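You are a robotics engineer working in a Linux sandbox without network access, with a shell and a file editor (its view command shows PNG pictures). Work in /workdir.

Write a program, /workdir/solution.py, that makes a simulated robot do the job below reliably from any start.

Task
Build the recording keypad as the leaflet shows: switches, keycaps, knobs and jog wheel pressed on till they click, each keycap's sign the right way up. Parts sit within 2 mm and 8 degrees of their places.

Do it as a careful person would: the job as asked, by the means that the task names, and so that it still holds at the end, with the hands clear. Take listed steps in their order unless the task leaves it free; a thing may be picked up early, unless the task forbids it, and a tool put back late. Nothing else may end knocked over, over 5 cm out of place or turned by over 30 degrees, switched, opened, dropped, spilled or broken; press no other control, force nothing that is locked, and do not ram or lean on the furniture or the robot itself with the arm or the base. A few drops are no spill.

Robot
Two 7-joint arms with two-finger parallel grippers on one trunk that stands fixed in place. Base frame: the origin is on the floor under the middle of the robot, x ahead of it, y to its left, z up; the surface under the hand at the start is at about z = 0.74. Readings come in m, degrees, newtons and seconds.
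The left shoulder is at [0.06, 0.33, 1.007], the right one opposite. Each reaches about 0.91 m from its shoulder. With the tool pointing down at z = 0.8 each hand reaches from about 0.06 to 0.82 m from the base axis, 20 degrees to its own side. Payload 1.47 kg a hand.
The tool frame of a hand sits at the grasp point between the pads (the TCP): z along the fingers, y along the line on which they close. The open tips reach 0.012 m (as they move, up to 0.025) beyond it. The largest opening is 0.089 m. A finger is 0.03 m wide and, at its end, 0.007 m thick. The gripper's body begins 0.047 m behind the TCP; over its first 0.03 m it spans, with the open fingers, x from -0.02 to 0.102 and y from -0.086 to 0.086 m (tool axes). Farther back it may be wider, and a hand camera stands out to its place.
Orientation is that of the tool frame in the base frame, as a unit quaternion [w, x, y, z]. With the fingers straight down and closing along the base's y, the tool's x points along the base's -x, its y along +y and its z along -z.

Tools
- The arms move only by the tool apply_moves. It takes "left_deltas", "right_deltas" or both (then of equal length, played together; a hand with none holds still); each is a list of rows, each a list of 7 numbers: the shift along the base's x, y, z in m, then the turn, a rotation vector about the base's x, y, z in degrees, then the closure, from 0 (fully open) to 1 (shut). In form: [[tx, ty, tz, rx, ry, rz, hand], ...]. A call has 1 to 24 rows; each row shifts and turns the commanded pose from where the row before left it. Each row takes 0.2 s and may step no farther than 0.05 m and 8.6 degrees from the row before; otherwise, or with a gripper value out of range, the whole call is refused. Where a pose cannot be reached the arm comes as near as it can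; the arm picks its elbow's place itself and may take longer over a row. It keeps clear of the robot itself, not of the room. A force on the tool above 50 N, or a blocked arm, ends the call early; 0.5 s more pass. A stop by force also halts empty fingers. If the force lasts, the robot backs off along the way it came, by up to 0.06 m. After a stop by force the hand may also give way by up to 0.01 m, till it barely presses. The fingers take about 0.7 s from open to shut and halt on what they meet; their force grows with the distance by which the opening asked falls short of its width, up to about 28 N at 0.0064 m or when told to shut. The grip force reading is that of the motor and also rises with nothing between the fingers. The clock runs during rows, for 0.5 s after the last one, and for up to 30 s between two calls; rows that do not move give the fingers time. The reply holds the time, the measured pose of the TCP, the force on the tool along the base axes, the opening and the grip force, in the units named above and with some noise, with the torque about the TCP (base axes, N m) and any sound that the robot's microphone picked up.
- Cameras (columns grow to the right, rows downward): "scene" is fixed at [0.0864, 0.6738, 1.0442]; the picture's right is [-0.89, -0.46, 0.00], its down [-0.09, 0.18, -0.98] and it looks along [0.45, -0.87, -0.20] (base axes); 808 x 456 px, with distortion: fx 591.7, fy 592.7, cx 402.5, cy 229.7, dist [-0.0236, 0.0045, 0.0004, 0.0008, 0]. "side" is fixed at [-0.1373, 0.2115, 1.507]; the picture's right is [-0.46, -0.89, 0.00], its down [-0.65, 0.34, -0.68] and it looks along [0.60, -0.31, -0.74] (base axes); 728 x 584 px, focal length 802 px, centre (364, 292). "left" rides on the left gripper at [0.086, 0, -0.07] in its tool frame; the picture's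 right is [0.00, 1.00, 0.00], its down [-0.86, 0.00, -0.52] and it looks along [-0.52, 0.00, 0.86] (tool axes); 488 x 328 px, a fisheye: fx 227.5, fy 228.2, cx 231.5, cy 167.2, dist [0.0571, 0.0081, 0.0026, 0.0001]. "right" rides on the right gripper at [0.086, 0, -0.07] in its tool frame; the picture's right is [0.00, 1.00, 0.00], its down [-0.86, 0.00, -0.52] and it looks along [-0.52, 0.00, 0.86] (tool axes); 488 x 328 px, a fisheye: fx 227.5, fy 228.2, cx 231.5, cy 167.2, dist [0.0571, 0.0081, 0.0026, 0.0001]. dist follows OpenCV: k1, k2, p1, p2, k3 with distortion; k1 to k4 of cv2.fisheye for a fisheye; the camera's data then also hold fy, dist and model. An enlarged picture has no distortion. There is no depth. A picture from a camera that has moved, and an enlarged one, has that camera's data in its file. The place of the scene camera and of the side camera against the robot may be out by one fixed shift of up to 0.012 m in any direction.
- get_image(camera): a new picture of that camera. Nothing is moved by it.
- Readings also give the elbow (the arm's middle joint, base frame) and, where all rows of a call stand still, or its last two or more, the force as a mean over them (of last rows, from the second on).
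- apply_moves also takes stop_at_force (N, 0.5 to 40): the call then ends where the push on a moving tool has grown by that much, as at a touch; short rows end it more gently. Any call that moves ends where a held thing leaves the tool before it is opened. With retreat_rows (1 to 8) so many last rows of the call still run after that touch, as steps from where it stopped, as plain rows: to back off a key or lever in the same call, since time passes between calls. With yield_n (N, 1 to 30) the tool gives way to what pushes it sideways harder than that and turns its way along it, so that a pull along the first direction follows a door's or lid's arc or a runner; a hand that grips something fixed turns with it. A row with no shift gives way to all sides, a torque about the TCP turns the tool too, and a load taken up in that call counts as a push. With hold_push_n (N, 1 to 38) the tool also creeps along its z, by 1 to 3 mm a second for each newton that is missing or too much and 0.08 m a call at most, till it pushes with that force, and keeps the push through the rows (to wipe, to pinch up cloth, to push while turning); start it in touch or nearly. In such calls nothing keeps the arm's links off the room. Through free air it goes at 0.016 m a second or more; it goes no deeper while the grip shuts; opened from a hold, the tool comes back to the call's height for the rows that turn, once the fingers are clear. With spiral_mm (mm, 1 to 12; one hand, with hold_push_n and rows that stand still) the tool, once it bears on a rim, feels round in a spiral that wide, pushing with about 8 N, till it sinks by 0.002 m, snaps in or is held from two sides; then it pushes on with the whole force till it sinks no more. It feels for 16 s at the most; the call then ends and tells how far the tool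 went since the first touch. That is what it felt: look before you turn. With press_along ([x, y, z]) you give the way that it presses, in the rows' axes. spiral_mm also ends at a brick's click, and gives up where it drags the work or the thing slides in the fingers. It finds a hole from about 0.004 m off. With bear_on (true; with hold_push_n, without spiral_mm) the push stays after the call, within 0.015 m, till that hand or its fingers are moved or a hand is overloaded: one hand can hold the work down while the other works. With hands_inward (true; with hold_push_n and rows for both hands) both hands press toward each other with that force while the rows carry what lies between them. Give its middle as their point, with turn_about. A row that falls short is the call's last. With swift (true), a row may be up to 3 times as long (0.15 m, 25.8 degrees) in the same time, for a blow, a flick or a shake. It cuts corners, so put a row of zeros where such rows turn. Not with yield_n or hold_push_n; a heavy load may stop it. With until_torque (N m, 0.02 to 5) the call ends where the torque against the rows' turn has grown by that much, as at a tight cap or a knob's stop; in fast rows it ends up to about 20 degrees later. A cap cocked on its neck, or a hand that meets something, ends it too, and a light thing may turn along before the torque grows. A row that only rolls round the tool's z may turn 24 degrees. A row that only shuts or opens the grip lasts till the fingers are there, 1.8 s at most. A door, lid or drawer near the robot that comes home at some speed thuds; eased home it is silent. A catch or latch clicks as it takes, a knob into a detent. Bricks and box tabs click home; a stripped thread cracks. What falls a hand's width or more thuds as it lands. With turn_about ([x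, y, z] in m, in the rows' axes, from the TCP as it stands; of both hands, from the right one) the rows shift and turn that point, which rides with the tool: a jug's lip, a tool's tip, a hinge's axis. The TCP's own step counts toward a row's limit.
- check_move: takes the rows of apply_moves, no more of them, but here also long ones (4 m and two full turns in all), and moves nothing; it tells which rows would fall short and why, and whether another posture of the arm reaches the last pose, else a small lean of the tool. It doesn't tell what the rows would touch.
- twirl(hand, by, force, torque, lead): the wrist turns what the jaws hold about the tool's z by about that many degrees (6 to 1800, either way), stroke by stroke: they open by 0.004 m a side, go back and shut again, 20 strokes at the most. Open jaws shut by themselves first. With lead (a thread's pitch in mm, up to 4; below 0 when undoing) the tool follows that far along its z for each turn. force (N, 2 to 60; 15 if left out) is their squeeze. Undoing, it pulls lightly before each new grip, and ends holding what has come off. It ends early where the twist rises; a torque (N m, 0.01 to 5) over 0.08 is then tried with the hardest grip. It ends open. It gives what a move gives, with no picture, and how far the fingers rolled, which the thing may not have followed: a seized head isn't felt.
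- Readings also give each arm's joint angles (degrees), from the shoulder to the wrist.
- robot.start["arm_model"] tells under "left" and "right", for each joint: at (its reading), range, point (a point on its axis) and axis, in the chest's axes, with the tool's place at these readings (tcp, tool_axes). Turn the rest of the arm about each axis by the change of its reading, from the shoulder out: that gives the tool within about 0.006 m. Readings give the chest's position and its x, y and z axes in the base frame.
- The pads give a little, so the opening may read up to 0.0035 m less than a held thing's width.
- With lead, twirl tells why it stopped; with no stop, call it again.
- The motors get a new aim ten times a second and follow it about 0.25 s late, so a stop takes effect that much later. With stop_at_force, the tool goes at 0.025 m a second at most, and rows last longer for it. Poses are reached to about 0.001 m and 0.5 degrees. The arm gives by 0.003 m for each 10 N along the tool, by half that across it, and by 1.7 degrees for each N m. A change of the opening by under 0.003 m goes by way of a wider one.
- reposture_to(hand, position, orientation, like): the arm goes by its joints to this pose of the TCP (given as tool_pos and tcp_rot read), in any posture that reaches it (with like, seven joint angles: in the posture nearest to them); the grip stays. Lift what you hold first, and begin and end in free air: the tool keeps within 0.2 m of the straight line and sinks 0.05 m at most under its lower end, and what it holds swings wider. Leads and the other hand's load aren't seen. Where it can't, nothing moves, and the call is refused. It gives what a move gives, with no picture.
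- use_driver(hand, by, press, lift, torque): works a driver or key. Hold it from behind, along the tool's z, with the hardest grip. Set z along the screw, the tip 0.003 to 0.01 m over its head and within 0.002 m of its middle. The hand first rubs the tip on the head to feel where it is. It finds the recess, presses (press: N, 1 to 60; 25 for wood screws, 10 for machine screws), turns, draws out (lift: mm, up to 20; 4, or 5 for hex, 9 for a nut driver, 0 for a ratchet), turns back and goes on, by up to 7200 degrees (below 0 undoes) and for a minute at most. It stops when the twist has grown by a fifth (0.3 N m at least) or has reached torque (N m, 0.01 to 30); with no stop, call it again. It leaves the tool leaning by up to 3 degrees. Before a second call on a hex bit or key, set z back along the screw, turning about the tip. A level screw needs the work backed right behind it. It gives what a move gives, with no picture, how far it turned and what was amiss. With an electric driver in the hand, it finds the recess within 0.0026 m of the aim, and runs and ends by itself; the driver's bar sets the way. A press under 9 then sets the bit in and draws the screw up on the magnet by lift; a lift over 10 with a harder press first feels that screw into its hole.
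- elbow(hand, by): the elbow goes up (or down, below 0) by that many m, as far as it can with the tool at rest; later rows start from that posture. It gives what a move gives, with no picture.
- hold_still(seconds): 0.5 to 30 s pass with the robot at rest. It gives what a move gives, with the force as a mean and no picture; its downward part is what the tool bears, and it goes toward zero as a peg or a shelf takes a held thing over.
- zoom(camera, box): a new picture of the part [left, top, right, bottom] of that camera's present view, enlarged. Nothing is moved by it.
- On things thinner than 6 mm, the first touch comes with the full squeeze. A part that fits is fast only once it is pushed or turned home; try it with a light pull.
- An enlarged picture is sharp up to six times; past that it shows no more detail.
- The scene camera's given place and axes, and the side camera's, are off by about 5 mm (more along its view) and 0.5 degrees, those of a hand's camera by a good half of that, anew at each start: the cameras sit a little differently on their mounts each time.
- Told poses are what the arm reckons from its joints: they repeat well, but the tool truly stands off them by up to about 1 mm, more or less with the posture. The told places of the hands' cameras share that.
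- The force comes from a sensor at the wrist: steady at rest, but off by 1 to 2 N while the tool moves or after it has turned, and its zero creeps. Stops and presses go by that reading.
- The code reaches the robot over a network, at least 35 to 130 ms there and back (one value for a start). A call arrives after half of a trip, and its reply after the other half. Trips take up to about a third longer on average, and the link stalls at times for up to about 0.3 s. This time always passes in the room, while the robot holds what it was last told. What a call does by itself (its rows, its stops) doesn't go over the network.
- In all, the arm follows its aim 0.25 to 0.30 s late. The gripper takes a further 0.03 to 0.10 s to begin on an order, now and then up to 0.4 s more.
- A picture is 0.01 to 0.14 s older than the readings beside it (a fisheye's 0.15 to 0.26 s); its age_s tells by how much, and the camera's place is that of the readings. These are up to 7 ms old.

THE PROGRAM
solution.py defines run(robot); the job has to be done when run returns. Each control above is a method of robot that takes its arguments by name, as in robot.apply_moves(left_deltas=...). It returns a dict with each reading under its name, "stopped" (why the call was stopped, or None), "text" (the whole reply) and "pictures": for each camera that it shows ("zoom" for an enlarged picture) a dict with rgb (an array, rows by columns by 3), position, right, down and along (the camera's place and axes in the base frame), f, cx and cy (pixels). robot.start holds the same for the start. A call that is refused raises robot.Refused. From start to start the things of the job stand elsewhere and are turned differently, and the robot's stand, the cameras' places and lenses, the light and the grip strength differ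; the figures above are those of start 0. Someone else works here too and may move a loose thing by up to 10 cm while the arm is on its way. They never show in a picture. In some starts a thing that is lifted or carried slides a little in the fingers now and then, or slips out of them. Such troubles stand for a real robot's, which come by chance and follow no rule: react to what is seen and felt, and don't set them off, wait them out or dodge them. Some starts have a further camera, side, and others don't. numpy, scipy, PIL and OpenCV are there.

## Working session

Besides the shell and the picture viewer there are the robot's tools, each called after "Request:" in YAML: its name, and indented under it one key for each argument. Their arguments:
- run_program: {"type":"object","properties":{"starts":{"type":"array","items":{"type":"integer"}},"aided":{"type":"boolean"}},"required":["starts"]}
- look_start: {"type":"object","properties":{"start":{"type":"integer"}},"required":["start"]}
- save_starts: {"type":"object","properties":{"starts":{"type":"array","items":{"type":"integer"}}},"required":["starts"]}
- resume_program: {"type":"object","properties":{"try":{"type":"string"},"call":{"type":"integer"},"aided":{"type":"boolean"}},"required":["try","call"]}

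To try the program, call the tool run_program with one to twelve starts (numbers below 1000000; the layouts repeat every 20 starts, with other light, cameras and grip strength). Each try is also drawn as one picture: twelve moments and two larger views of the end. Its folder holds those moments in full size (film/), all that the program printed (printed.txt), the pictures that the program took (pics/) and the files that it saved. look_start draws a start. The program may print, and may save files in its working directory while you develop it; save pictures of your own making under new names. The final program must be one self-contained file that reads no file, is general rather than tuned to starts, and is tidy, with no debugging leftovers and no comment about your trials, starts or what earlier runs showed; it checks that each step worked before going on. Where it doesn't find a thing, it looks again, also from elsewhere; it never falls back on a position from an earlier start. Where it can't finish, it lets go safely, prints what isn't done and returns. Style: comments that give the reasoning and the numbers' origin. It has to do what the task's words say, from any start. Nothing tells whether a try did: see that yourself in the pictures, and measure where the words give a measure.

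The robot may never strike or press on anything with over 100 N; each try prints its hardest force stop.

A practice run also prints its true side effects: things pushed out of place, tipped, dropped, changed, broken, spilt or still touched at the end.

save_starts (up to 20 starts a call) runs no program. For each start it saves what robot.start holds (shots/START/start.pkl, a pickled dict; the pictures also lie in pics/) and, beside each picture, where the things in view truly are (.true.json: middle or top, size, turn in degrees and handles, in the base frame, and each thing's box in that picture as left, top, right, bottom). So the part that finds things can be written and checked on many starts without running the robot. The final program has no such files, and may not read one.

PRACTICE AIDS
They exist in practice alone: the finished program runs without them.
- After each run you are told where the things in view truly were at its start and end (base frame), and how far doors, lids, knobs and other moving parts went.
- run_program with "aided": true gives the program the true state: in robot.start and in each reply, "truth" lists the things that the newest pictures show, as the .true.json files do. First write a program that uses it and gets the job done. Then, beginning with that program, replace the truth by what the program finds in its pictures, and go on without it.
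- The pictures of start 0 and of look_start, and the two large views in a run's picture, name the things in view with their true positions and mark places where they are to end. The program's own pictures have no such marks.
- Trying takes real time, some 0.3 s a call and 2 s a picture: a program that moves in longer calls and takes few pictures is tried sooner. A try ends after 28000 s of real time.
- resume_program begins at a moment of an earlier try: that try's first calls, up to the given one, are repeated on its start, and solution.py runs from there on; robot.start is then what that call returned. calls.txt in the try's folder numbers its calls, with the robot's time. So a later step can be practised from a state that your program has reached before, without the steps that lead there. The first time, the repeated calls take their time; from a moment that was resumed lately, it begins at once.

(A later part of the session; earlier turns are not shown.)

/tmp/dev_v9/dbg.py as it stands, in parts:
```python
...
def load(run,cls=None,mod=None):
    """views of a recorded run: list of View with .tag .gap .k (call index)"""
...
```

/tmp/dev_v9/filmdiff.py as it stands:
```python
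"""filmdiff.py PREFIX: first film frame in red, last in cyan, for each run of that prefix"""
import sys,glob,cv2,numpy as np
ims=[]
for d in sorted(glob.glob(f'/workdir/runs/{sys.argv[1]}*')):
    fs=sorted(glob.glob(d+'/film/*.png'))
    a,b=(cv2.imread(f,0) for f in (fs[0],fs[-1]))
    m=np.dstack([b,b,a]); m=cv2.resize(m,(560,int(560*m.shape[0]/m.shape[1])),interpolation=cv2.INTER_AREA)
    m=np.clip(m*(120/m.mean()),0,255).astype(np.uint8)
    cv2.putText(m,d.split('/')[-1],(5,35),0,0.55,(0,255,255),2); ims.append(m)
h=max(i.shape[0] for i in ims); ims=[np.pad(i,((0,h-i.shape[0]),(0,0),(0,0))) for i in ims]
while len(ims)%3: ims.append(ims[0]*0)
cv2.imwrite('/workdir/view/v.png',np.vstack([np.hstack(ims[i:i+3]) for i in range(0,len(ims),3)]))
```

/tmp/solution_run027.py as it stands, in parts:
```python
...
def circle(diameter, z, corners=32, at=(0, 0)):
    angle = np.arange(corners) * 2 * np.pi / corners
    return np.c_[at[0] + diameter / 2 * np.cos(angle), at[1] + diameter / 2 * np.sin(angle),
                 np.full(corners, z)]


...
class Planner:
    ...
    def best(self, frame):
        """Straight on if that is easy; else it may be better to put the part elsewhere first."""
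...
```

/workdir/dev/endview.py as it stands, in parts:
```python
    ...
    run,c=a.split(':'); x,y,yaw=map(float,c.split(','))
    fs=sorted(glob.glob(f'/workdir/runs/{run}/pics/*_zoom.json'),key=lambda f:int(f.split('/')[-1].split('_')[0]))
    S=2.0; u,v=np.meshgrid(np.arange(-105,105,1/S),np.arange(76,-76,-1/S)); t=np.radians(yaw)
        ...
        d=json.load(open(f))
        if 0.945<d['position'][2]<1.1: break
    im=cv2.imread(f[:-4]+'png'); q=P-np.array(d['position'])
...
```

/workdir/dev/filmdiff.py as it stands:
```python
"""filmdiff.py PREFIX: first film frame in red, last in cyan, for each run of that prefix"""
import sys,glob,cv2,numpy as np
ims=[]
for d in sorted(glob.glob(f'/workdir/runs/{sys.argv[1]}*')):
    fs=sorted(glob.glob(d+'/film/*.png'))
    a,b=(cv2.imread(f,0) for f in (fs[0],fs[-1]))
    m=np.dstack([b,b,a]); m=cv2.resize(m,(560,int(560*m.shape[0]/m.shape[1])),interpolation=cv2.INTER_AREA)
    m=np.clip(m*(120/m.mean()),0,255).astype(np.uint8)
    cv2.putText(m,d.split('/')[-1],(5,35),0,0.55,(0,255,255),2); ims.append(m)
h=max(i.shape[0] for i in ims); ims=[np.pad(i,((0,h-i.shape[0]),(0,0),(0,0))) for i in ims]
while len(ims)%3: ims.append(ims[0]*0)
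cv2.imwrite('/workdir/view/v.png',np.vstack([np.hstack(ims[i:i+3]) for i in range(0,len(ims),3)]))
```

View /workdir/view/v.png

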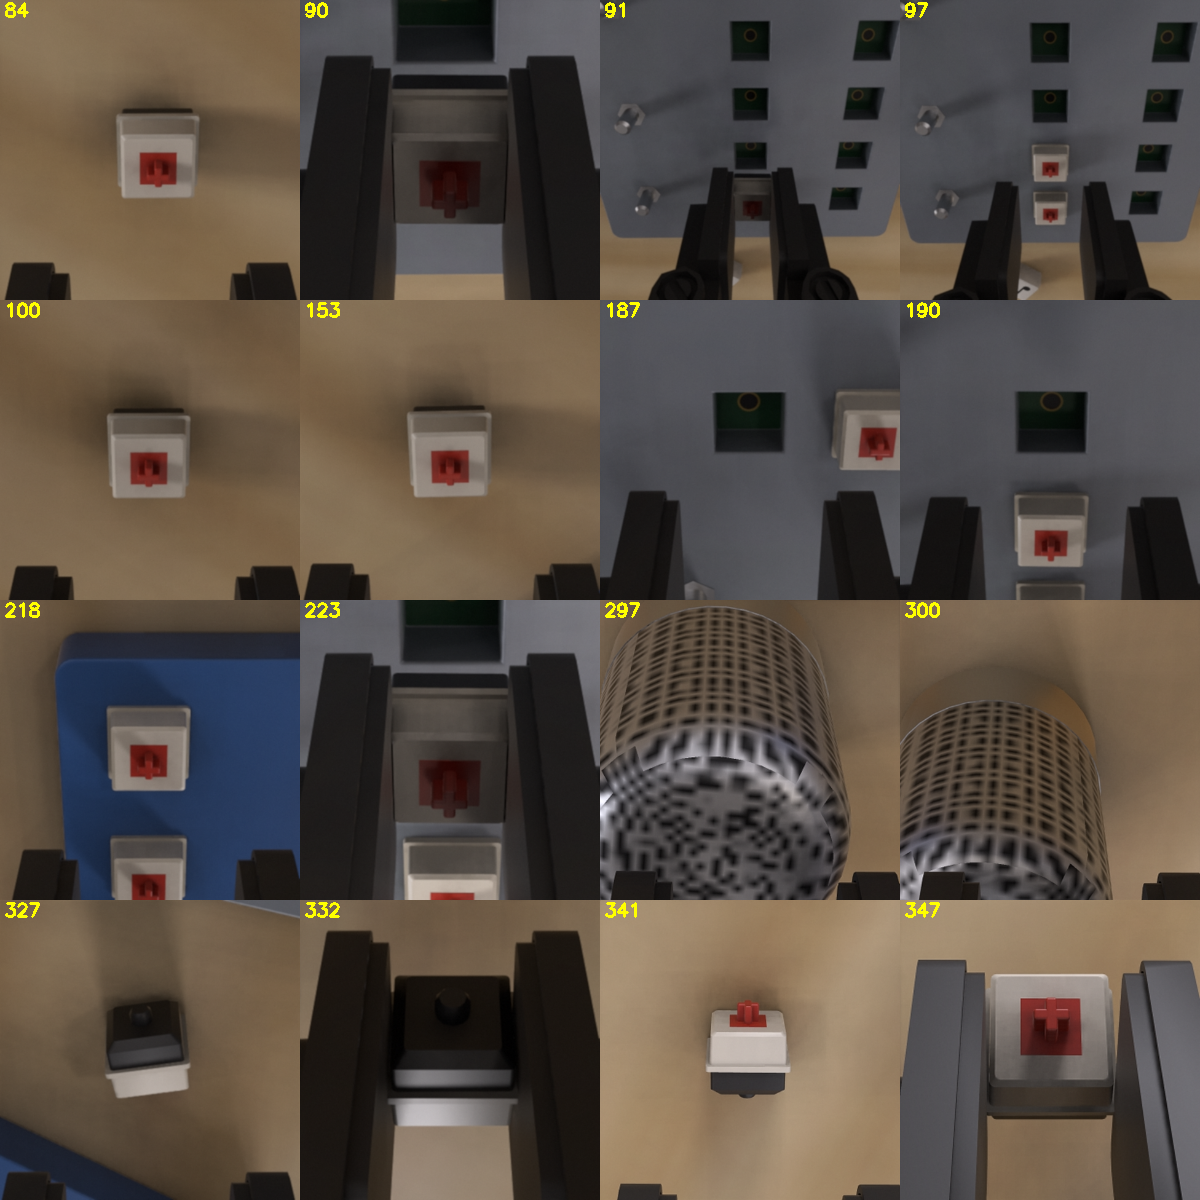

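Request:
run_program:
  starts: [512,513,514,515,516,517,518,519,620,641,662,683]

```text
start 512: the program ran to its end; ended at 683 s after 449 calls; force stops 0; side effects: none; picture: runs/028_start512/film.png
truly, at the start (base frame, m): keypad case middle [0.425, -0.073, 0.757], turned -174.0 degrees; key switch middle [0.35, 0.184, 0.749], turned -148.0 degrees; key switch middle [0.425, 0.248, 0.749], turned -76.0 degrees; key switch middle [0.341, 0.041, 0.749], turned -20.0 degrees; key switch middle [0.486, 0.042, 0.749], turned -55.0 degrees; key switch middle [0.487, 0.205, 0.754], turned -90.0 degrees; key switch middle [0.487, 0.175, 0.754], turned -90.0 degrees; key switch middle [0.487, 0.145, 0.754], turned -90.0 degrees; key switch middle [0.603, -0.022, 0.749], turned 76.0 degrees; blue keycap middle [0.597, -0.105, 0.745], turned 75.0 degrees; black keycap middle [0.452, -0.292, 0.745], turned -19.0 degrees; green keycap middle [0.628, -0.23, 0.745], turned -51.0 degrees; red keycap middle [0.41, -0.248, 0.745], turned -174.0 degrees; orange keycap middle [0.529, -0.269, 0.745], turned -149.0 degrees; purple keycap middle [0.376, -0.199, 0.745], turned 40.0 degrees; yellow keycap middle [0.668, -0.101, 0.745], turned 45.0 degrees
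truly, at the end (base frame, m): keypad case middle [0.425, -0.073, 0.757], turned -174.0 degrees; key switch middle [0.472, -0.067, 0.763], turned -174.0 degrees; key switch middle [0.418, -0.027, 0.763], turned -174.0 degrees; key switch middle [0.422, -0.072, 0.763], turned 6.0 degrees; key switch middle [0.497, -0.065, 0.763], turned 5.0 degrees; key switch middle [0.442, -0.025, 0.763], turned -84.0 degrees; key switch middle [0.467, -0.022, 0.763], turned -174.0 degrees; key switch middle [0.492, -0.02, 0.763], turned -174.0 degrees; key switch middle [0.447, -0.07, 0.763], turned 95.0 degrees; blue keycap middle [0.492, -0.02, 0.775], turned -174.0 degrees; black keycap middle [0.467, -0.022, 0.775], turned -174.0 degrees; green keycap middle [0.442, -0.025, 0.775], turned -174.0 degrees; red keycap middle [0.418, -0.027, 0.775], turned -175.0 degrees; orange keycap middle [0.497, -0.065, 0.775], turned -174.0 degrees; purple keycap middle [0.472, -0.067, 0.775], turned -175.0 degrees; yellow keycap middle [0.447, -0.07, 0.775], turned -174.0 degrees
All parts clicked and were seen home.

start 513: the program ran to its end; ended at 755 s after 487 calls; force stops 0; side effects: none; picture: runs/028_start513/film.png
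truly, at the start (base frame, m): keypad case middle [0.553, 0.123, 0.757], turned 175.0 degrees; key switch middle [0.371, 0.415, 0.749], turned 132.0 degrees; key switch middle [0.457, 0.381, 0.754], turned -91.0 degrees; key switch middle [0.408, 0.375, 0.749], turned -93.0 degrees; key switch middle [0.379, 0.245, 0.749], turned -6.0 degrees; key switch middle [0.507, 0.411, 0.754], turned -91.0 degrees; key switch middle [0.507, 0.381, 0.754], turned -91.0 degrees; key switch middle [0.402, 0.294, 0.749], turned -154.0 degrees; key switch middle [0.506, 0.321, 0.754], turned -91.0 degrees; blue keycap middle [0.419, 0.023, 0.745], turned -104.0 degrees; black keycap middle [0.433, -0.173, 0.745], turned 113.0 degrees; green keycap middle [0.6, -0.057, 0.745], turned 131.0 degrees; red keycap middle [0.386, 0.143, 0.745], turned 114.0 degrees; orange keycap middle [0.416, -0.118, 0.745], turned -69.0 degrees; purple keycap middle [0.359, 0.067, 0.745], turned -132.0 degrees; yellow keycap middle [0.539, -0.042, 0.745], turned -117.0 degrees
truly, at the end (base frame, m): keypad case middle [0.553, 0.124, 0.757], turned 175.0 degrees; key switch middle [0.575, 0.123, 0.763], turned 85.0 degrees; key switch middle [0.55, 0.125, 0.763], turned -95.0 degrees; key switch middle [0.629, 0.163, 0.763], turned -95.0 degrees; key switch middle [0.554, 0.17, 0.763], turned -95.0 degrees; key switch middle [0.604, 0.165, 0.763], turned 175.0 degrees; key switch middle [0.579, 0.168, 0.763], turned -95.0 degrees; key switch middle [0.6, 0.121, 0.763], turned 175.0 degrees; key switch middle [0.625, 0.118, 0.763], turned -95.0 degrees; blue keycap middle [0.629, 0.163, 0.775], turned 176.0 degrees; black keycap middle [0.604, 0.165, 0.775], turned 175.0 degrees; green keycap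 middle [0.579, 0.168, 0.775], turned 175.0 degrees; red keycap middle [0.554, 0.17, 0.775], turned 176.0 degrees; orange keycap middle [0.625, 0.118, 0.775], turned 175.0 degrees; purple keycap middle [0.6, 0.121, 0.775], turned 175.0 degrees; yellow keycap middle [0.575, 0.123, 0.775], turned 175.0 degrees
switch: the fingers did not close on the switch
All parts clicked and were seen home.

start 514: the program ran to its end; ended at 681 s after 468 calls; force stops 0; side effects: none; picture: runs/028_start514/film.png
truly, at the start (base frame, m): keypad case middle [0.494, -0.023, 0.757], turned -6.0 degrees; key switch middle [0.42, 0.211, 0.749], turned 60.0 degrees; key switch middle [0.435, 0.259, 0.749], turned -171.0 degrees; key switch middle [0.425, 0.123, 0.749], turned 178.0 degrees; key switch middle [0.403, 0.164, 0.749], turned -81.0 degrees; key switch middle [0.561, 0.191, 0.754], turned -99.0 degrees; key switch middle [0.616, 0.168, 0.749], turned 133.0 degrees; key switch middle [0.552, 0.132, 0.754], turned -99.0 degrees; key switch middle [0.547, 0.102, 0.754], turned -99.0 degrees; blue keycap middle [0.638, -0.108, 0.745], turned -60.0 degrees; black keycap middle [0.544, -0.295, 0.745], turned -52.0 degrees; green keycap middle [0.656, -0.198, 0.745], turned 112.0 degrees; red keycap middle [0.455, -0.18, 0.745], turned -113.0 degrees; orange keycap middle [0.468, -0.264, 0.745], turned -112.0 degrees; purple keycap middle [0.383, -0.182, 0.745], turned -79.0 degrees; yellow keycap middle [0.577, -0.167, 0.745], turned -89.0 degrees
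truly, at the end (base frame, m): keypad case middle [0.494, -0.023, 0.757], turned -6.0 degrees; key switch middle [0.472, -0.022, 0.763], turned 84.0 degrees; key switch middle [0.418, -0.062, 0.763], turned 174.0 degrees; key switch middle [0.422, -0.017, 0.763], turned 174.0 degrees; key switch middle [0.447, -0.02, 0.763], turned -96.0 degrees; key switch middle [0.443, -0.064, 0.763], turned -96.0 degrees; key switch middle [0.497, -0.024, 0.763], turned 85.0 degrees; key switch middle [0.468, -0.067, 0.763], turned 174.0 degrees; key switch middle [0.493, -0.069, 0.763], turned -96.0 degrees; blue keycap middle [0.418, -0.062, 0.775], turned -6.0 degrees; black keycap middle [0.443, -0.064, 0.775], turned -6.0 degrees; green keycap middle [0.468, -0.067, 0.775], turned -6.0 degrees; red keycap middle [0.493, -0.069, 0.775], turned -6.0 degrees; orange keycap middle [0.422, -0.017, 0.775], turned -6.0 degrees; purple keycap middle [0.447, -0.02, 0.775], turned -6.0 degrees; yellow keycap middle [0.472, -0.022, 0.775], turned -5.0 degrees
teal knob: the fingers did not close on the teal knob
All parts clicked and were seen home.

start 515: the program ran to its end; ended at 737 s after 493 calls; force stops 0; side effects: none; picture: runs/028_start515/film.png
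truly, at the start (base frame, m): keypad case middle [0.587, 0.096, 0.757], turned -173.0 degrees; key switch middle [0.41, 0.367, 0.749], turned 84.0 degrees; key switch middle [0.376, 0.281, 0.749], turned -118.0 degrees; key switch middle [0.365, 0.319, 0.749], turned 138.0 degrees; key switch middle [0.446, 0.151, 0.749], turned -145.0 degrees; key switch middle [0.537, 0.355, 0.754], turned -90.0 degrees; key switch middle [0.646, 0.286, 0.749], turned -179.0 degrees; key switch middle [0.537, 0.295, 0.754], turned -90.0 degrees; key switch middle [0.515, 0.21, 0.749], turned -110.0 degrees; blue keycap middle [0.488, -0.109, 0.745], turned 70.0 degrees; black keycap middle [0.384, -0.169, 0.745], turned 149.0 degrees; green keycap middle [0.578, -0.082, 0.745], turned -98.0 degrees; red keycap middle [0.396, 0.067, 0.745], turned -90.0 degrees; orange keycap middle [0.467, -0.229, 0.745], turned 153.0 degrees; purple keycap middle [0.435, -0.023, 0.745], turned 33.0 degrees; yellow keycap middle [0.582, -0.037, 0.745], turned -94.0 degrees
truly, at the end (base frame, m): keypad case middle [0.586, 0.096, 0.757], turned -173.0 degrees; key switch middle [0.578, 0.141, 0.763], turned -83.0 degrees; key switch middle [0.628, 0.147, 0.763], turned -83.0 degrees; key switch middle [0.603, 0.144, 0.763], turned 97.0 degrees; key switch middle [0.608, 0.099, 0.763], turned -173.0 degrees; key switch middle [0.652, 0.15, 0.763], turned -83.0 degrees; key switch middle [0.658, 0.105, 0.763], turned -173.0 degrees; key switch middle [0.633, 0.102, 0.763], turned -83.0 degrees; key switch middle [0.583, 0.096, 0.763], turned -84.0 degrees; blue keycap middle [0.652, 0.15, 0.775], turned -173.0 degrees; black keycap middle [0.628, 0.147, 0.775], turned -173.0 degrees; green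 keycap middle [0.603, 0.144, 0.775], turned -173.0 degrees; red keycap middle [0.578, 0.141, 0.775], turned -173.0 degrees; orange keycap middle [0.658, 0.105, 0.775], turned -173.0 degrees; purple keycap middle [0.633, 0.102, 0.775], turned -173.0 degrees; yellow keycap middle [0.608, 0.099, 0.775], turned -173.0 degrees
switch: the fingers did not close on the switch
All parts clicked and were seen home.

start 516: the program ran to its end; ended at 789 s after 508 calls; force stops 0; side effects: none; picture: runs/028_start516/film.png
truly, at the start (base frame, m): keypad case middle [0.568, 0.111, 0.757], turned 5.0 degrees; key switch middle [0.459, 0.389, 0.749], turned -33.0 degrees; key switch middle [0.472, 0.297, 0.749], turned 32.0 degrees; key switch middle [0.403, 0.201, 0.749], turned -64.0 degrees; key switch middle [0.429, 0.268, 0.749], turned 88.0 degrees; key switch middle [0.501, 0.335, 0.749], turned -67.0 degrees; key switch middle [0.571, 0.39, 0.749], turned 10.0 degrees; key switch middle [0.636, 0.27, 0.754], turned -73.0 degrees; key switch middle [0.644, 0.241, 0.754], turned -73.0 degrees; blue keycap middle [0.5, -0.075, 0.745], turned -65.0 degrees; black keycap middle [0.423, -0.175, 0.745], turned -77.0 degrees; green keycap middle [0.741, -0.016, 0.745], turned -96.0 degrees; red keycap middle [0.401, 0.08, 0.745], turned -84.0 degrees; orange keycap middle [0.604, -0.128, 0.745], turned 119.0 degrees; purple keycap middle [0.549, -0.118, 0.745], turned -162.0 degrees; yellow keycap middle [0.722, -0.055, 0.745], turned 149.0 degrees
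truly, at the end (base frame, m): keypad case middle [0.568, 0.111, 0.757], turned 5.0 degrees; key switch middle [0.5, 0.059, 0.763], turned -85.0 degrees; key switch middle [0.521, 0.106, 0.763], turned 5.0 degrees; key switch middle [0.496, 0.103, 0.763], turned 5.0 degrees; key switch middle [0.571, 0.11, 0.763], turned 95.0 degrees; key switch middle [0.546, 0.108, 0.763], turned -85.0 degrees; key switch middle [0.525, 0.061, 0.763], turned 5.0 degrees; key switch middle [0.55, 0.063, 0.763], turned -85.0 degrees; key switch middle [0.575, 0.065, 0.763], turned -85.0 degrees; blue keycap middle [0.5, 0.059, 0.775], turned 5.0 degrees; black keycap middle [0.525, 0.061, 0.775], turned 5.0 degrees; green keycap middle [0.55, 0.063, 0.775], turned 5.0 degrees; red keycap middle [0.575, 0.065, 0.775], turned 5.0 degrees; orange keycap middle [0.496, 0.103, 0.775], turned 5.0 degrees; purple keycap middle [0.521, 0.106, 0.775], turned 5.0 degrees; yellow keycap middle [0.546, 0.108, 0.775], turned 5.0 degrees
All parts clicked and were seen home.

start 517: the program ran to its end; ended at 722 s after 502 calls; force stops 0; side effects: none; picture: runs/028_start517/film.png
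truly, at the start (base frame, m): keypad case middle [0.404, 0.131, 0.757], turned 21.0 degrees; key switch middle [0.531, 0.362, 0.754], turned -94.0 degrees; key switch middle [0.441, 0.285, 0.749], turned -88.0 degrees; key switch middle [0.376, 0.297, 0.749], turned -83.0 degrees; key switch middle [0.525, 0.273, 0.754], turned -94.0 degrees; key switch middle [0.581, 0.359, 0.754], turned -94.0 degrees; key switch middle [0.579, 0.329, 0.754], turned -94.0 degrees; key switch middle [0.577, 0.299, 0.754], turned -94.0 degrees; key switch middle [0.574, 0.269, 0.754], turned -94.0 degrees; blue keycap middle [0.603, -0.123, 0.745], turned -93.0 degrees; black keycap middle [0.344, -0.22, 0.745], turned 150.0 degrees; green keycap middle [0.434, -0.031, 0.745], turned 42.0 degrees; red keycap middle [0.364, -0.021, 0.745], turned -9.0 degrees; orange keycap middle [0.474, -0.177, 0.745], turned 15.0 degrees; purple keycap middle [0.298, -0.026, 0.745], turned 173.0 degrees; yellow keycap middle [0.627, 0.11, 0.745], turned 50.0 degrees
truly, at the end (base frame, m): keypad case middle [0.403, 0.131, 0.757], turned 20.0 degrees; key switch middle [0.359, 0.114, 0.763], turned -159.0 degrees; key switch middle [0.406, 0.131, 0.763], turned -160.0 degrees; key switch middle [0.336, 0.105, 0.763], turned -159.0 degrees; key switch middle [0.383, 0.123, 0.763], turned -160.0 degrees; key switch middle [0.352, 0.063, 0.763], turned -160.0 degrees; key switch middle [0.375, 0.072, 0.763], turned -160.0 degrees; key switch middle [0.398, 0.081, 0.763], turned -159.0 degrees; key switch middle [0.422, 0.089, 0.763], turned -160.0 degrees; blue keycap middle [0.352, 0.063, 0.775], turned 21.0 degrees; black keycap middle [0.375, 0.072, 0.775], turned 21.0 degrees; green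 keycap middle [0.398, 0.081, 0.775], turned 20.0 degrees; red keycap middle [0.422, 0.089, 0.775], turned 21.0 degrees; orange keycap middle [0.336, 0.105, 0.775], turned 20.0 degrees; purple keycap middle [0.359, 0.114, 0.775], turned 21.0 degrees; yellow keycap middle [0.383, 0.123, 0.775], turned 20.0 degrees
teal knob: the teal knob has slid too far in the fingers
All parts clicked and were seen home.

start 518: the program ran to its end; ended at 713 s after 497 calls; force stops 0; side effects: none; picture: runs/028_start518/film.png
truly, at the start (base frame, m): keypad case middle [0.408, 0.001, 0.757], turned 90.0 degrees; key switch middle [0.486, 0.2, 0.749], turned -87.0 degrees; key switch middle [0.359, 0.288, 0.749], turned 90.0 degrees; key switch middle [0.248, 0.082, 0.749], turned 6.0 degrees; key switch middle [0.387, 0.165, 0.754], turned -90.0 degrees; key switch middle [0.528, 0.248, 0.749], turned 36.0 degrees; key switch middle [0.437, 0.225, 0.754], turned -90.0 degrees; key switch middle [0.437, 0.195, 0.754], turned -90.0 degrees; key switch middle [0.547, 0.058, 0.749], turned -162.0 degrees; blue keycap middle [0.447, -0.183, 0.745], turned 89.0 degrees; black keycap middle [0.3, -0.213, 0.745], turned 93.0 degrees; green keycap middle [0.586, -0.093, 0.745], turned -111.0 degrees; red keycap middle [0.276, -0.169, 0.745], turned -74.0 degrees; orange keycap middle [0.458, -0.31, 0.745], turned -163.0 degrees; purple keycap middle [0.363, -0.138, 0.745], turned 102.0 degrees; yellow keycap middle [0.622, -0.053, 0.745], turned 157.0 degrees
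truly, at the end (base frame, m): keypad case middle [0.408, 0.001, 0.757], turned 90.0 degrees; key switch middle [0.409, 0.004, 0.763], turned -89.0 degrees; key switch middle [0.454, -0.021, 0.763], turned 90.0 degrees; key switch middle [0.454, -0.046, 0.763], turned 1.0 degrees; key switch middle [0.409, -0.071, 0.763], turned -90.0 degrees; key switch middle [0.409, -0.046, 0.763], turned 0.0 degrees; key switch middle [0.454, -0.071, 0.763], turned -90.0 degrees; key switch middle [0.409, -0.021, 0.763], turned -90.0 degrees; key switch middle [0.454, 0.004, 0.763], turned -180.0 degrees; blue keycap middle [0.454, -0.071, 0.775], turned 91.0 degrees; black keycap middle [0.454, -0.046, 0.775], turned 89.0 degrees; green keycap middle [0.454, -0.021, 0.775], turned 91.0 degrees; red keycap middle [0.454, 0.004, 0.775], turned 90.0 degrees; orange keycap middle [0.409, -0.071, 0.775], turned 91.0 degrees; purple keycap middle [0.409, -0.046, 0.775], turned 91.0 degrees; yellow keycap middle [0.409, -0.021, 0.775], turned 90.0 degrees
switch: the fingers did not close on the switch
All parts clicked and were seen home.

start 519: the program ran to its end; ended at 719 s after 484 calls; force stops 0; side effects: none; picture: runs/028_start519/film.png
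truly, at the start (base frame, m): keypad case middle [0.443, -0.019, 0.757], turned -170.0 degrees; key switch middle [0.26, 0.297, 0.749], turned -61.0 degrees; key switch middle [0.305, 0.31, 0.749], turned 115.0 degrees; key switch middle [0.343, 0.293, 0.749], turned -121.0 degrees; key switch middle [0.386, 0.139, 0.754], turned -74.0 degrees; key switch middle [0.409, 0.24, 0.754], turned -74.0 degrees; key switch middle [0.385, 0.302, 0.749], turned -98.0 degrees; key switch middle [0.426, 0.182, 0.754], turned -74.0 degrees; key switch middle [0.434, 0.153, 0.754], turned -74.0 degrees; blue keycap middle [0.362, -0.201, 0.745], turned 3.0 degrees; black keycap middle [0.27, -0.236, 0.745], turned 137.0 degrees; green keycap middle [0.454, -0.21, 0.745], turned 48.0 degrees; red keycap middle [0.286, -0.07, 0.745], turned 58.0 degrees; orange keycap middle [0.452, -0.305, 0.745], turned -50.0 degrees; purple keycap middle [0.26, -0.155, 0.745], turned 7.0 degrees; yellow keycap middle [0.586, -0.086, 0.745], turned -107.0 degrees
truly, at the end (base frame, m): keypad case middle [0.443, -0.019, 0.757], turned -170.0 degrees; key switch middle [0.464, -0.014, 0.763], turned -79.0 degrees; key switch middle [0.505, 0.039, 0.763], turned 101.0 degrees; key switch middle [0.44, -0.019, 0.763], turned -169.0 degrees; key switch middle [0.514, -0.005, 0.763], turned -79.0 degrees; key switch middle [0.489, -0.01, 0.763], turned -79.0 degrees; key switch middle [0.481, 0.035, 0.763], turned -170.0 degrees; key switch middle [0.456, 0.03, 0.763], turned -170.0 degrees; key switch middle [0.432, 0.025, 0.763], turned -80.0 degrees; blue keycap middle [0.505, 0.039, 0.775], turned -170.0 degrees; black keycap middle [0.481, 0.035, 0.775], turned -170.0 degrees; green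 keycap middle [0.456, 0.03, 0.775], turned -170.0 degrees; red keycap middle [0.432, 0.025, 0.775], turned -170.0 degrees; orange keycap middle [0.514, -0.005, 0.775], turned -169.0 degrees; purple keycap middle [0.489, -0.01, 0.775], turned -169.0 degrees; yellow keycap middle [0.464, -0.014, 0.775], turned -170.0 degrees
All parts clicked and were seen home.

start 620: the program ran to its end; ended at 839 s after 532 calls; force stops 0; side effects: none; picture: runs/028_start620/film.png
truly, at the start (base frame, m): keypad case middle [0.326, -0.034, 0.757], turned -179.0 degrees; key switch middle [0.26, 0.135, 0.749], turned 103.0 degrees; key switch middle [0.303, 0.083, 0.749], turned -5.0 degrees; key switch middle [0.369, 0.069, 0.749], turned -148.0 degrees; key switch middle [0.387, 0.115, 0.754], turned -90.0 degrees; key switch middle [0.544, 0.171, 0.749], turned 171.0 degrees; key switch middle [0.437, 0.175, 0.754], turned -90.0 degrees; key switch middle [0.437, 0.145, 0.754], turned -90.0 degrees; key switch middle [0.534, 0.024, 0.749], turned -116.0 degrees; blue keycap middle [0.503, -0.183, 0.745], turned -66.0 degrees; black keycap middle [0.465, -0.396, 0.745], turned 80.0 degrees; green keycap middle [0.545, -0.304, 0.745], turned -117.0 degrees; red keycap middle [0.464, -0.09, 0.745], turned 11.0 degrees; orange keycap middle [0.431, -0.324, 0.745], turned 29.0 degrees; purple keycap middle [0.337, -0.149, 0.745], turned -179.0 degrees; yellow keycap middle [0.494, -0.231, 0.745], turned -94.0 degrees
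truly, at the end (base frame, m): keypad case middle [0.326, -0.034, 0.757], turned -179.0 degrees; key switch middle [0.373, -0.032, 0.763], turned 91.0 degrees; key switch middle [0.348, -0.033, 0.763], turned 1.0 degrees; key switch middle [0.347, 0.012, 0.763], turned -179.0 degrees; key switch middle [0.322, 0.012, 0.763], turned -89.0 degrees; key switch middle [0.372, 0.013, 0.763], turned 91.0 degrees; key switch middle [0.397, 0.014, 0.763], turned -89.0 degrees; key switch middle [0.323, -0.033, 0.763], turned -179.0 degrees; key switch middle [0.398, -0.031, 0.763], turned -89.0 degrees; blue keycap middle [0.397, 0.014, 0.775], turned -179.0 degrees; black keycap middle [0.372, 0.013, 0.775], turned -179.0 degrees; green keycap middle [0.347, 0.012, 0.775], turned -179.0 degrees; red keycap middle [0.322, 0.012, 0.775], turned -179.0 degrees; orange keycap middle [0.398, -0.031, 0.775], turned -179.0 degrees; purple keycap middle [0.373, -0.032, 0.775], turned -180.0 degrees; yellow keycap middle [0.348, -0.033, 0.775], turned -179.0 degrees
All parts clicked and were seen home.

start 641: the program ran to its end; ended at 654 s after 448 calls; force stops 0; side effects: none; picture: runs/028_start641/film.png
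truly, at the start (base frame, m): keypad case middle [0.515, 0.077, 0.757], turned 173.0 degrees; key switch middle [0.638, 0.327, 0.749], turned -140.0 degrees; key switch middle [0.407, 0.299, 0.749], turned -157.0 degrees; key switch middle [0.534, 0.291, 0.754], turned -88.0 degrees; key switch middle [0.417, 0.24, 0.749], turned 97.0 degrees; key switch middle [0.673, 0.315, 0.749], turned 97.0 degrees; key switch middle [0.582, 0.323, 0.754], turned -88.0 degrees; key switch middle [0.583, 0.293, 0.754], turned -88.0 degrees; key switch middle [0.717, 0.195, 0.749], turned 50.0 degrees; blue keycap middle [0.594, -0.124, 0.745], turned -101.0 degrees; black keycap middle [0.508, -0.155, 0.745], turned -66.0 degrees; green keycap middle [0.61, -0.053, 0.745], turned -120.0 degrees; red keycap middle [0.536, -0.092, 0.745], turned -114.0 degrees; orange keycap middle [0.564, -0.191, 0.745], turned -165.0 degrees; purple keycap middle [0.497, -0.05, 0.745], turned 39.0 degrees; yellow keycap middle [0.66, 0.116, 0.745], turned -165.0 degrees
truly, at the end (base frame, m): keypad case middle [0.515, 0.077, 0.757], turned 173.0 degrees; key switch middle [0.543, 0.12, 0.763], turned 173.0 degrees; key switch middle [0.537, 0.076, 0.763], turned 173.0 degrees; key switch middle [0.562, 0.073, 0.763], turned -97.0 degrees; key switch middle [0.587, 0.07, 0.763], turned 83.0 degrees; key switch middle [0.592, 0.114, 0.763], turned 83.0 degrees; key switch middle [0.567, 0.117, 0.763], turned -97.0 degrees; key switch middle [0.512, 0.079, 0.763], turned 172.0 degrees; key switch middle [0.518, 0.123, 0.763], turned -7.0 degrees; blue keycap middle [0.592, 0.114, 0.775], turned 173.0 degrees; black keycap middle [0.567, 0.117, 0.775], turned 173.0 degrees; green keycap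 middle [0.543, 0.12, 0.775], turned 173.0 degrees; red keycap middle [0.518, 0.123, 0.775], turned 173.0 degrees; orange keycap middle [0.587, 0.07, 0.775], turned 173.0 degrees; purple keycap middle [0.562, 0.073, 0.775], turned 173.0 degrees; yellow keycap middle [0.537, 0.076, 0.775], turned 173.0 degrees
All parts clicked and were seen home.

start 662: the program ran to its end; ended at 736 s after 500 calls; force stops 0; side effects: none; picture: runs/028_start662/film.png
truly, at the start (base frame, m): keypad case middle [0.442, 0.071, 0.757], turned -3.0 degrees; key switch middle [0.404, 0.319, 0.749], turned -69.0 degrees; key switch middle [0.477, 0.358, 0.749], turned -149.0 degrees; key switch middle [0.487, 0.245, 0.754], turned -90.0 degrees; key switch middle [0.595, 0.226, 0.749], turned -102.0 degrees; key switch middle [0.572, 0.31, 0.749], turned -144.0 degrees; key switch middle [0.701, 0.231, 0.749], turned 65.0 degrees; key switch middle [0.537, 0.245, 0.754], turned -90.0 degrees; key switch middle [0.537, 0.215, 0.754], turned -90.0 degrees; blue keycap middle [0.625, -0.054, 0.745], turned -118.0 degrees; black keycap middle [0.502, -0.251, 0.745], turned 162.0 degrees; green keycap middle [0.616, -0.12, 0.745], turned -7.0 degrees; red keycap middle [0.5, -0.142, 0.745], turned 18.0 degrees; orange keycap middle [0.556, -0.148, 0.745], turned 60.0 degrees; purple keycap middle [0.585, -0.071, 0.745], turned -67.0 degrees; yellow keycap middle [0.63, 0.09, 0.745], turned 121.0 degrees
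truly, at the end (base frame, m): keypad case middle [0.441, 0.07, 0.757], turned -3.0 degrees; key switch middle [0.369, 0.073, 0.763], turned -93.0 degrees; key switch middle [0.394, 0.072, 0.763], turned 177.0 degrees; key switch middle [0.419, 0.07, 0.763], turned -93.0 degrees; key switch middle [0.444, 0.069, 0.763], turned -93.0 degrees; key switch middle [0.442, 0.024, 0.763], turned 177.0 degrees; key switch middle [0.367, 0.028, 0.763], turned -3.0 degrees; key switch middle [0.392, 0.027, 0.763], turned 178.0 degrees; key switch middle [0.417, 0.025, 0.763], turned -93.0 degrees; blue keycap middle [0.367, 0.028, 0.775], turned -3.0 degrees; black keycap middle [0.392, 0.027, 0.775], turned -3.0 degrees; green keycap middle [0.417, 0.025, 0.775], turned -3.0 degrees; red keycap middle [0.442, 0.024, 0.775], turned -3.0 degrees; orange keycap middle [0.369, 0.073, 0.775], turned -2.0 degrees; purple keycap middle [0.394, 0.072, 0.775], turned -3.0 degrees; yellow keycap middle [0.419, 0.07, 0.775], turned -3.0 degrees
blue keycap: the part has slipped out of the fingers
All parts clicked and were seen home.

start 683: the program ran to its end; ended at 925 s after 564 calls; force stops 0; side effects: none; picture: runs/028_start683/film.png
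truly, at the start (base frame, m): keypad case middle [0.578, 0.062, 0.757], turned -98.0 degrees; key switch middle [0.373, 0.274, 0.749], turned -50.0 degrees; key switch middle [0.338, 0.265, 0.749], turned 97.0 degrees; key switch middle [0.32, 0.12, 0.749], turned 168.0 degrees; key switch middle [0.437, 0.215, 0.754], turned -90.0 degrees; key switch middle [0.487, 0.305, 0.754], turned -90.0 degrees; key switch middle [0.487, 0.275, 0.754], turned -90.0 degrees; key switch middle [0.487, 0.245, 0.754], turned -90.0 degrees; key switch middle [0.487, 0.215, 0.754], turned -90.0 degrees; blue keycap middle [0.484, -0.127, 0.745], turned -109.0 degrees; black keycap middle [0.437, -0.212, 0.745], turned 168.0 degrees; green keycap middle [0.64, -0.163, 0.745], turned -42.0 degrees; red keycap middle [0.378, -0.067, 0.745], turned 108.0 degrees; orange keycap middle [0.466, -0.248, 0.745], turned -172.0 degrees; purple keycap middle [0.421, -0.162, 0.745], turned 39.0 degrees; yellow keycap middle [0.594, -0.145, 0.745], turned -179.0 degrees
truly, at the end (base frame, m): keypad case middle [0.576, 0.061, 0.757], turned -98.0 degrees; key switch middle [0.541, 0.139, 0.763], turned -8.0 degrees; key switch middle [0.53, 0.065, 0.763], turned 82.0 degrees; key switch middle [0.575, 0.059, 0.763], turned 172.0 degrees; key switch middle [0.586, 0.133, 0.763], turned -98.0 degrees; key switch middle [0.579, 0.083, 0.763], turned -98.0 degrees; key switch middle [0.582, 0.108, 0.763], turned -99.0 degrees; key switch middle [0.534, 0.09, 0.763], turned -98.0 degrees; key switch middle [0.538, 0.115, 0.763], turned -98.0 degrees; blue keycap middle [0.541, 0.139, 0.775], turned -98.0 degrees; black keycap middle [0.538, 0.115, 0.775], turned -99.0 degrees; green keycap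 middle [0.534, 0.09, 0.775], turned -99.0 degrees; red keycap middle [0.53, 0.065, 0.775], turned -99.0 degrees; orange keycap middle [0.586, 0.133, 0.775], turned -98.0 degrees; purple keycap middle [0.582, 0.108, 0.775], turned -98.0 degrees; yellow keycap middle [0.579, 0.083, 0.775], turned -98.0 degrees
switch: the fingers did not close on the switch
switch: the switch is not where it was seen
jog wheel: the part has slipped out of the fingers
All parts clicked and were seen home.
```

```bash
cd /workdir; cmp solution.py /tmp/solution_run027.py && echo same; timeout 300 python3 dev/endview.py 028_start512:425,-73,-174 028_start513:553,124,175 028_start514:494,-23,-6 028_start515:586,96,-173 028_start516:568,111,5 028_start517:403,131,20 028_start518:408,1,90 028_start519:443,-19,-170 028_start620:326,-34,-179 028_start641:515,77,173 028_start662:441,70,-3 028_start683:576,61,-98; cp view/v.png view/end028.png; timeout 200 python3 dev/filmdiff.py 028; cp view/v.png view/diff028.png
```

```text
same
```

View /workdir/view/end028.png

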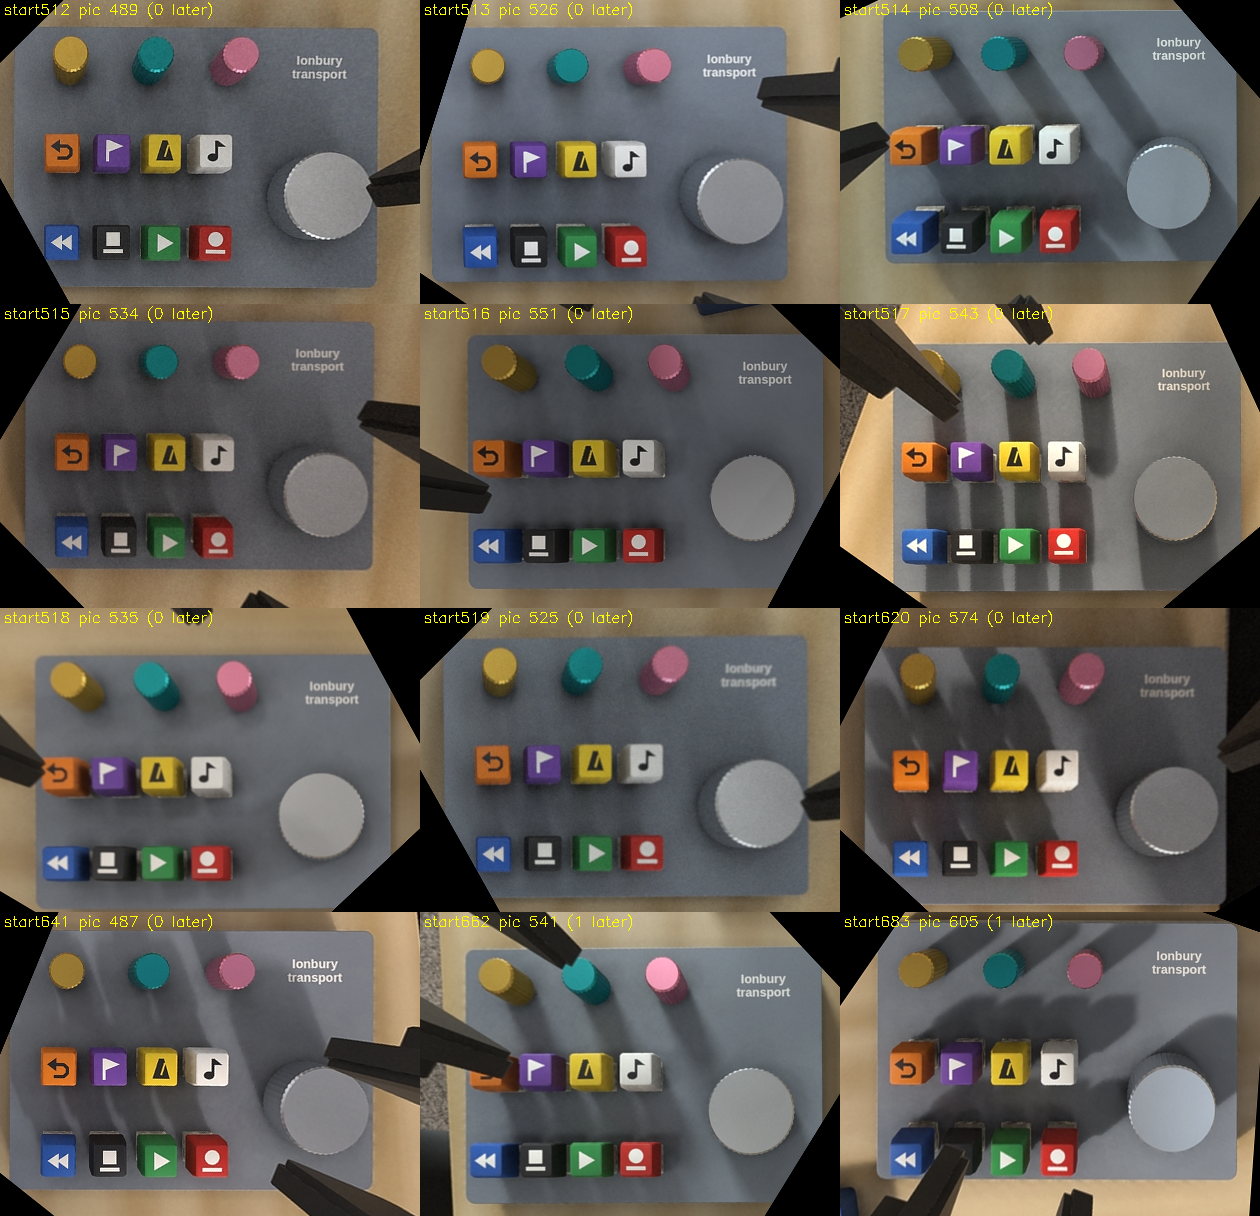

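View /workdir/view/diff028.png

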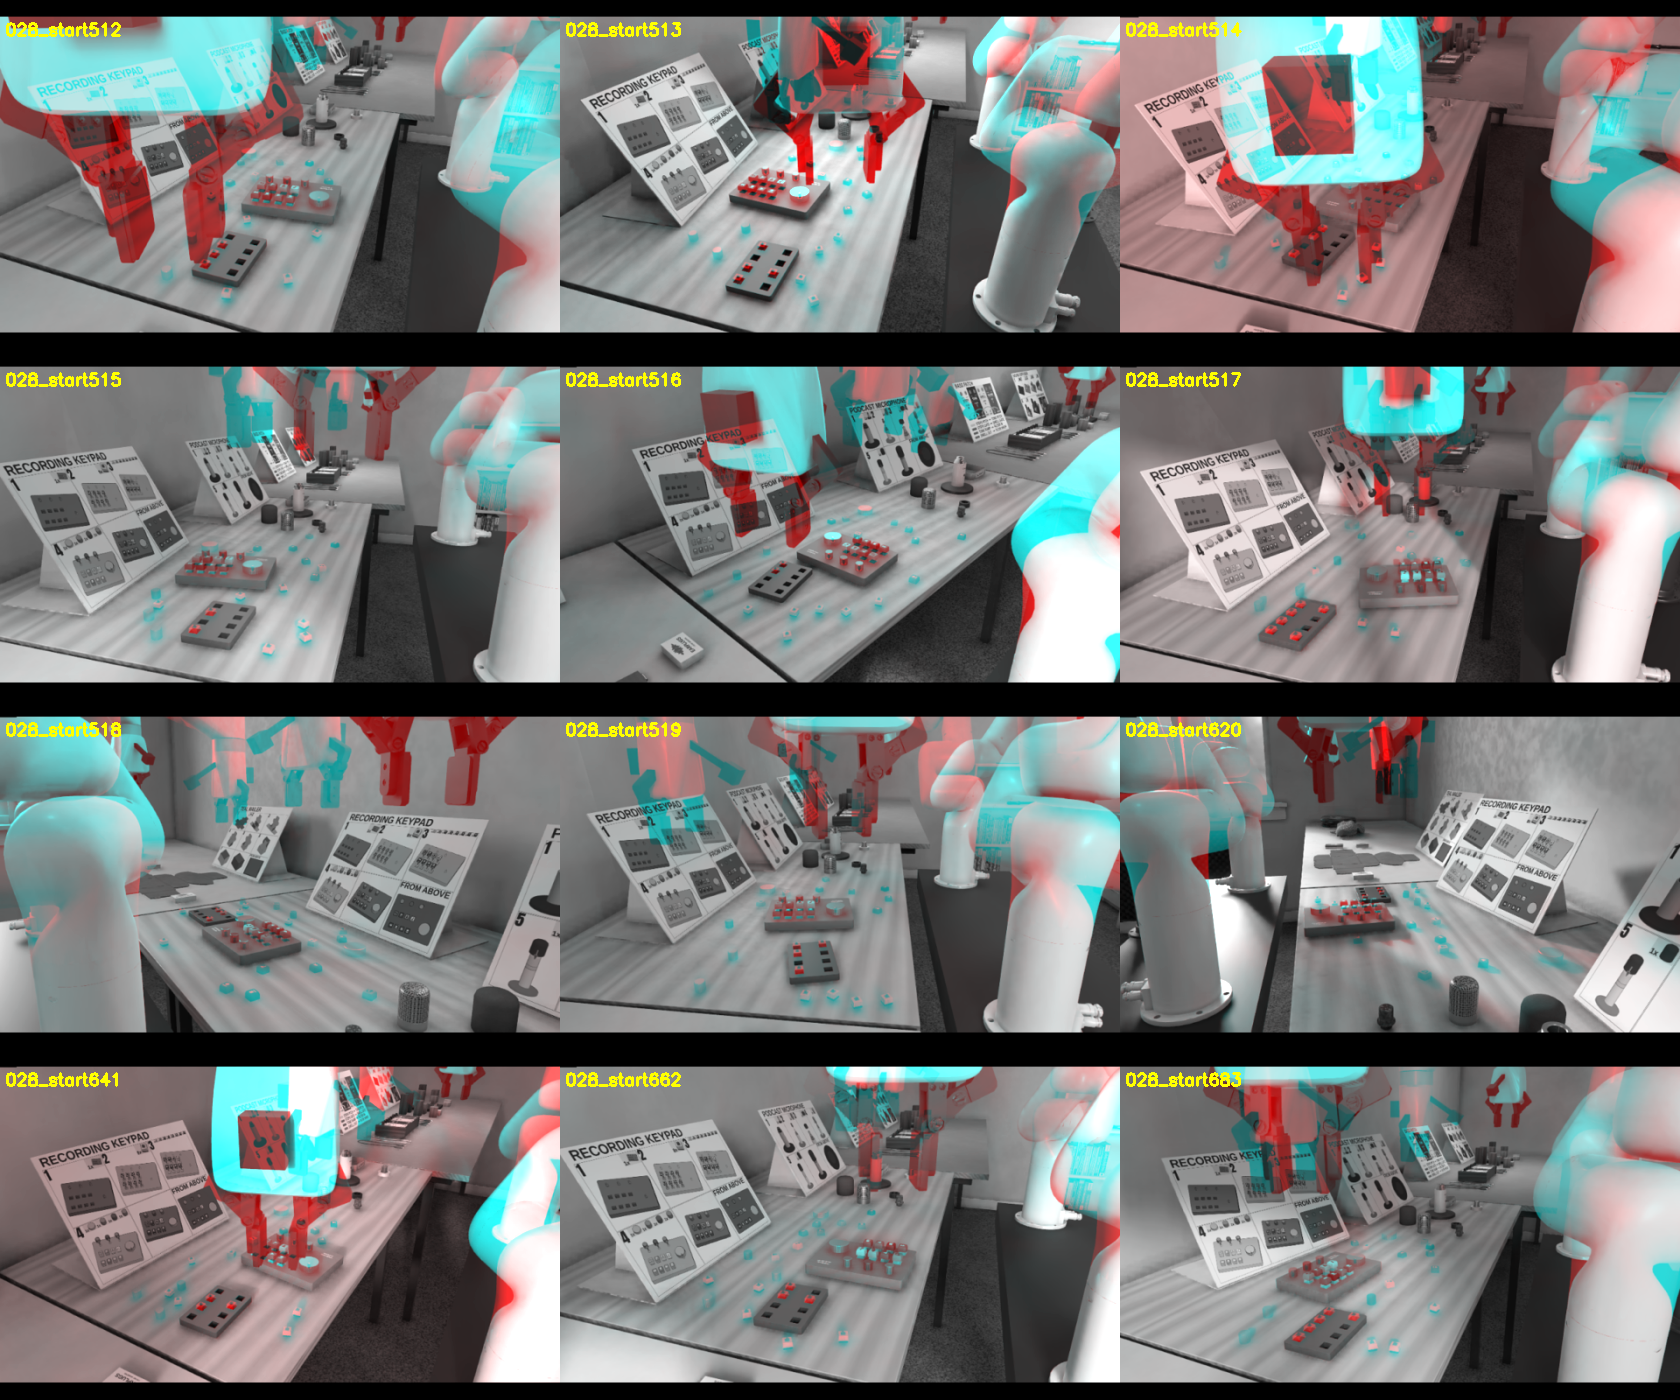

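```bash
cd /workdir; cat > /tmp/missed.py <<'E'
"""for each run: the close look before a re-survey, and the same place in the surveys before and after it"""
import sys,json,glob,cv2,numpy as np
def pics(run):
    fs=sorted(glob.glob(f'/workdir/runs/{run}/pics/*_zoom.json'),key=lambda f:int(f.split('/')[-1].split('_')[0]))
    return [(f,json.load(open(f))) for f in fs]
def patch(group,c,half=130,S=1.1):
    u,v=np.meshgrid(np.arange(half,-half,-1/S),np.arange(half,-half,-1/S))
    P=np.stack([c[0]+v,c[1]+u,np.full_like(u,750)],-1)/1e3
    out=np.zeros((*u.shape,3),np.uint8); best=np.full(u.shape,9.)
    for f,d in group:
        im=cv2.imread(f[:-4]+'png'); q=P-np.array(d['position']); z=q@np.array(d['along'])
        px=d['cx']+d['f']*(q@np.array(d['right']))/z; py=d['cy']+d['f']*(q@np.array(d['down']))/z
        dist=np.linalg.norm(q[...,:2],axis=2); ok=(z>0)&(px>0)&(py>0)&(px<im.shape[1]-1)&(py<im.shape[0]-1)&(dist<best)
        out[ok]=cv2.remap(im,px.astype(np.float32),py.astype(np.float32),cv2.INTER_LINEAR)[ok]; best[ok]=dist[ok]
    cv2.circle(out,(out.shape[1]//2,out.shape[0]//2),18,(0,255,255),1); return out
tiles=[]
for run in sys.argv[1:]:
    p=pics(run); high=[d['position'][2]>1.1 for _,d in p]; groups=[]; i=0
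    while i<len(p):
        if all(high[i:i+12]) and len(high[i:i+12])==12: groups.append(i); i+=12
        else: i+=1
    print(run,[p[g][0].split('/')[-1][:3] for g in groups])
    if len(groups)>1:
        g=groups[1]; f,d=p[g-1]; im=cv2.imread(f[:-4]+'png')
        ray=np.array(d['along'])+(im.shape[1]/2-d['cx'])/d['f']*np.array(d['right'])+(im.shape[0]/2-d['cy'])/d['f']*np.array(d['down'])
        c=(np.array(d['position'])+ray*(0.75-d['position'][2])/ray[2])*1e3
        a,b=patch(p[:12],c),patch(p[g:g+12],c); cv2.putText(a,run[4:]+' before',(3,14),0,0.5,(0,255,255),1); cv2.putText(b,'after',(3,14),0,0.5,(0,255,255),1)
        tiles.append(np.hstack([a,b]))
while len(tiles)%2: tiles.append(tiles[0]*0)
cv2.imwrite('/workdir/view/v.png',np.vstack([np.hstack(tiles[i:i+2]) for i in range(0,len(tiles),2)]))
E
timeout 300 python3 /tmp/missed.py 027_start510 027_start511 028_start513 028_start514 028_start515 028_start518 028_start683 028_start620 027_start501; grep reposture runs/028_start620/calls.txt | awk '{printf "%s:%s ",$1,$2}'
```

```text
027_start510 ['007', '110', '165', '196', '306']
027_start511 ['007', '409']
028_start513 ['007', '070']
028_start514 ['007', '419']
028_start515 ['007', '175']
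028_start518 ['007', '065']
028_start683 ['007', '171', '242', '562']
028_start620 ['007', '278', '302']
027_start501 ['007', '065']
2:4.0 4:7.1 15:16.8 34:52.0 139:212.8 207:312.2 244:377.5 255:386.7 266:415.1 277:426.1 320:513.5 427:666.3 449:700.9 486:761.5 508:796.0 532:839.2 
```

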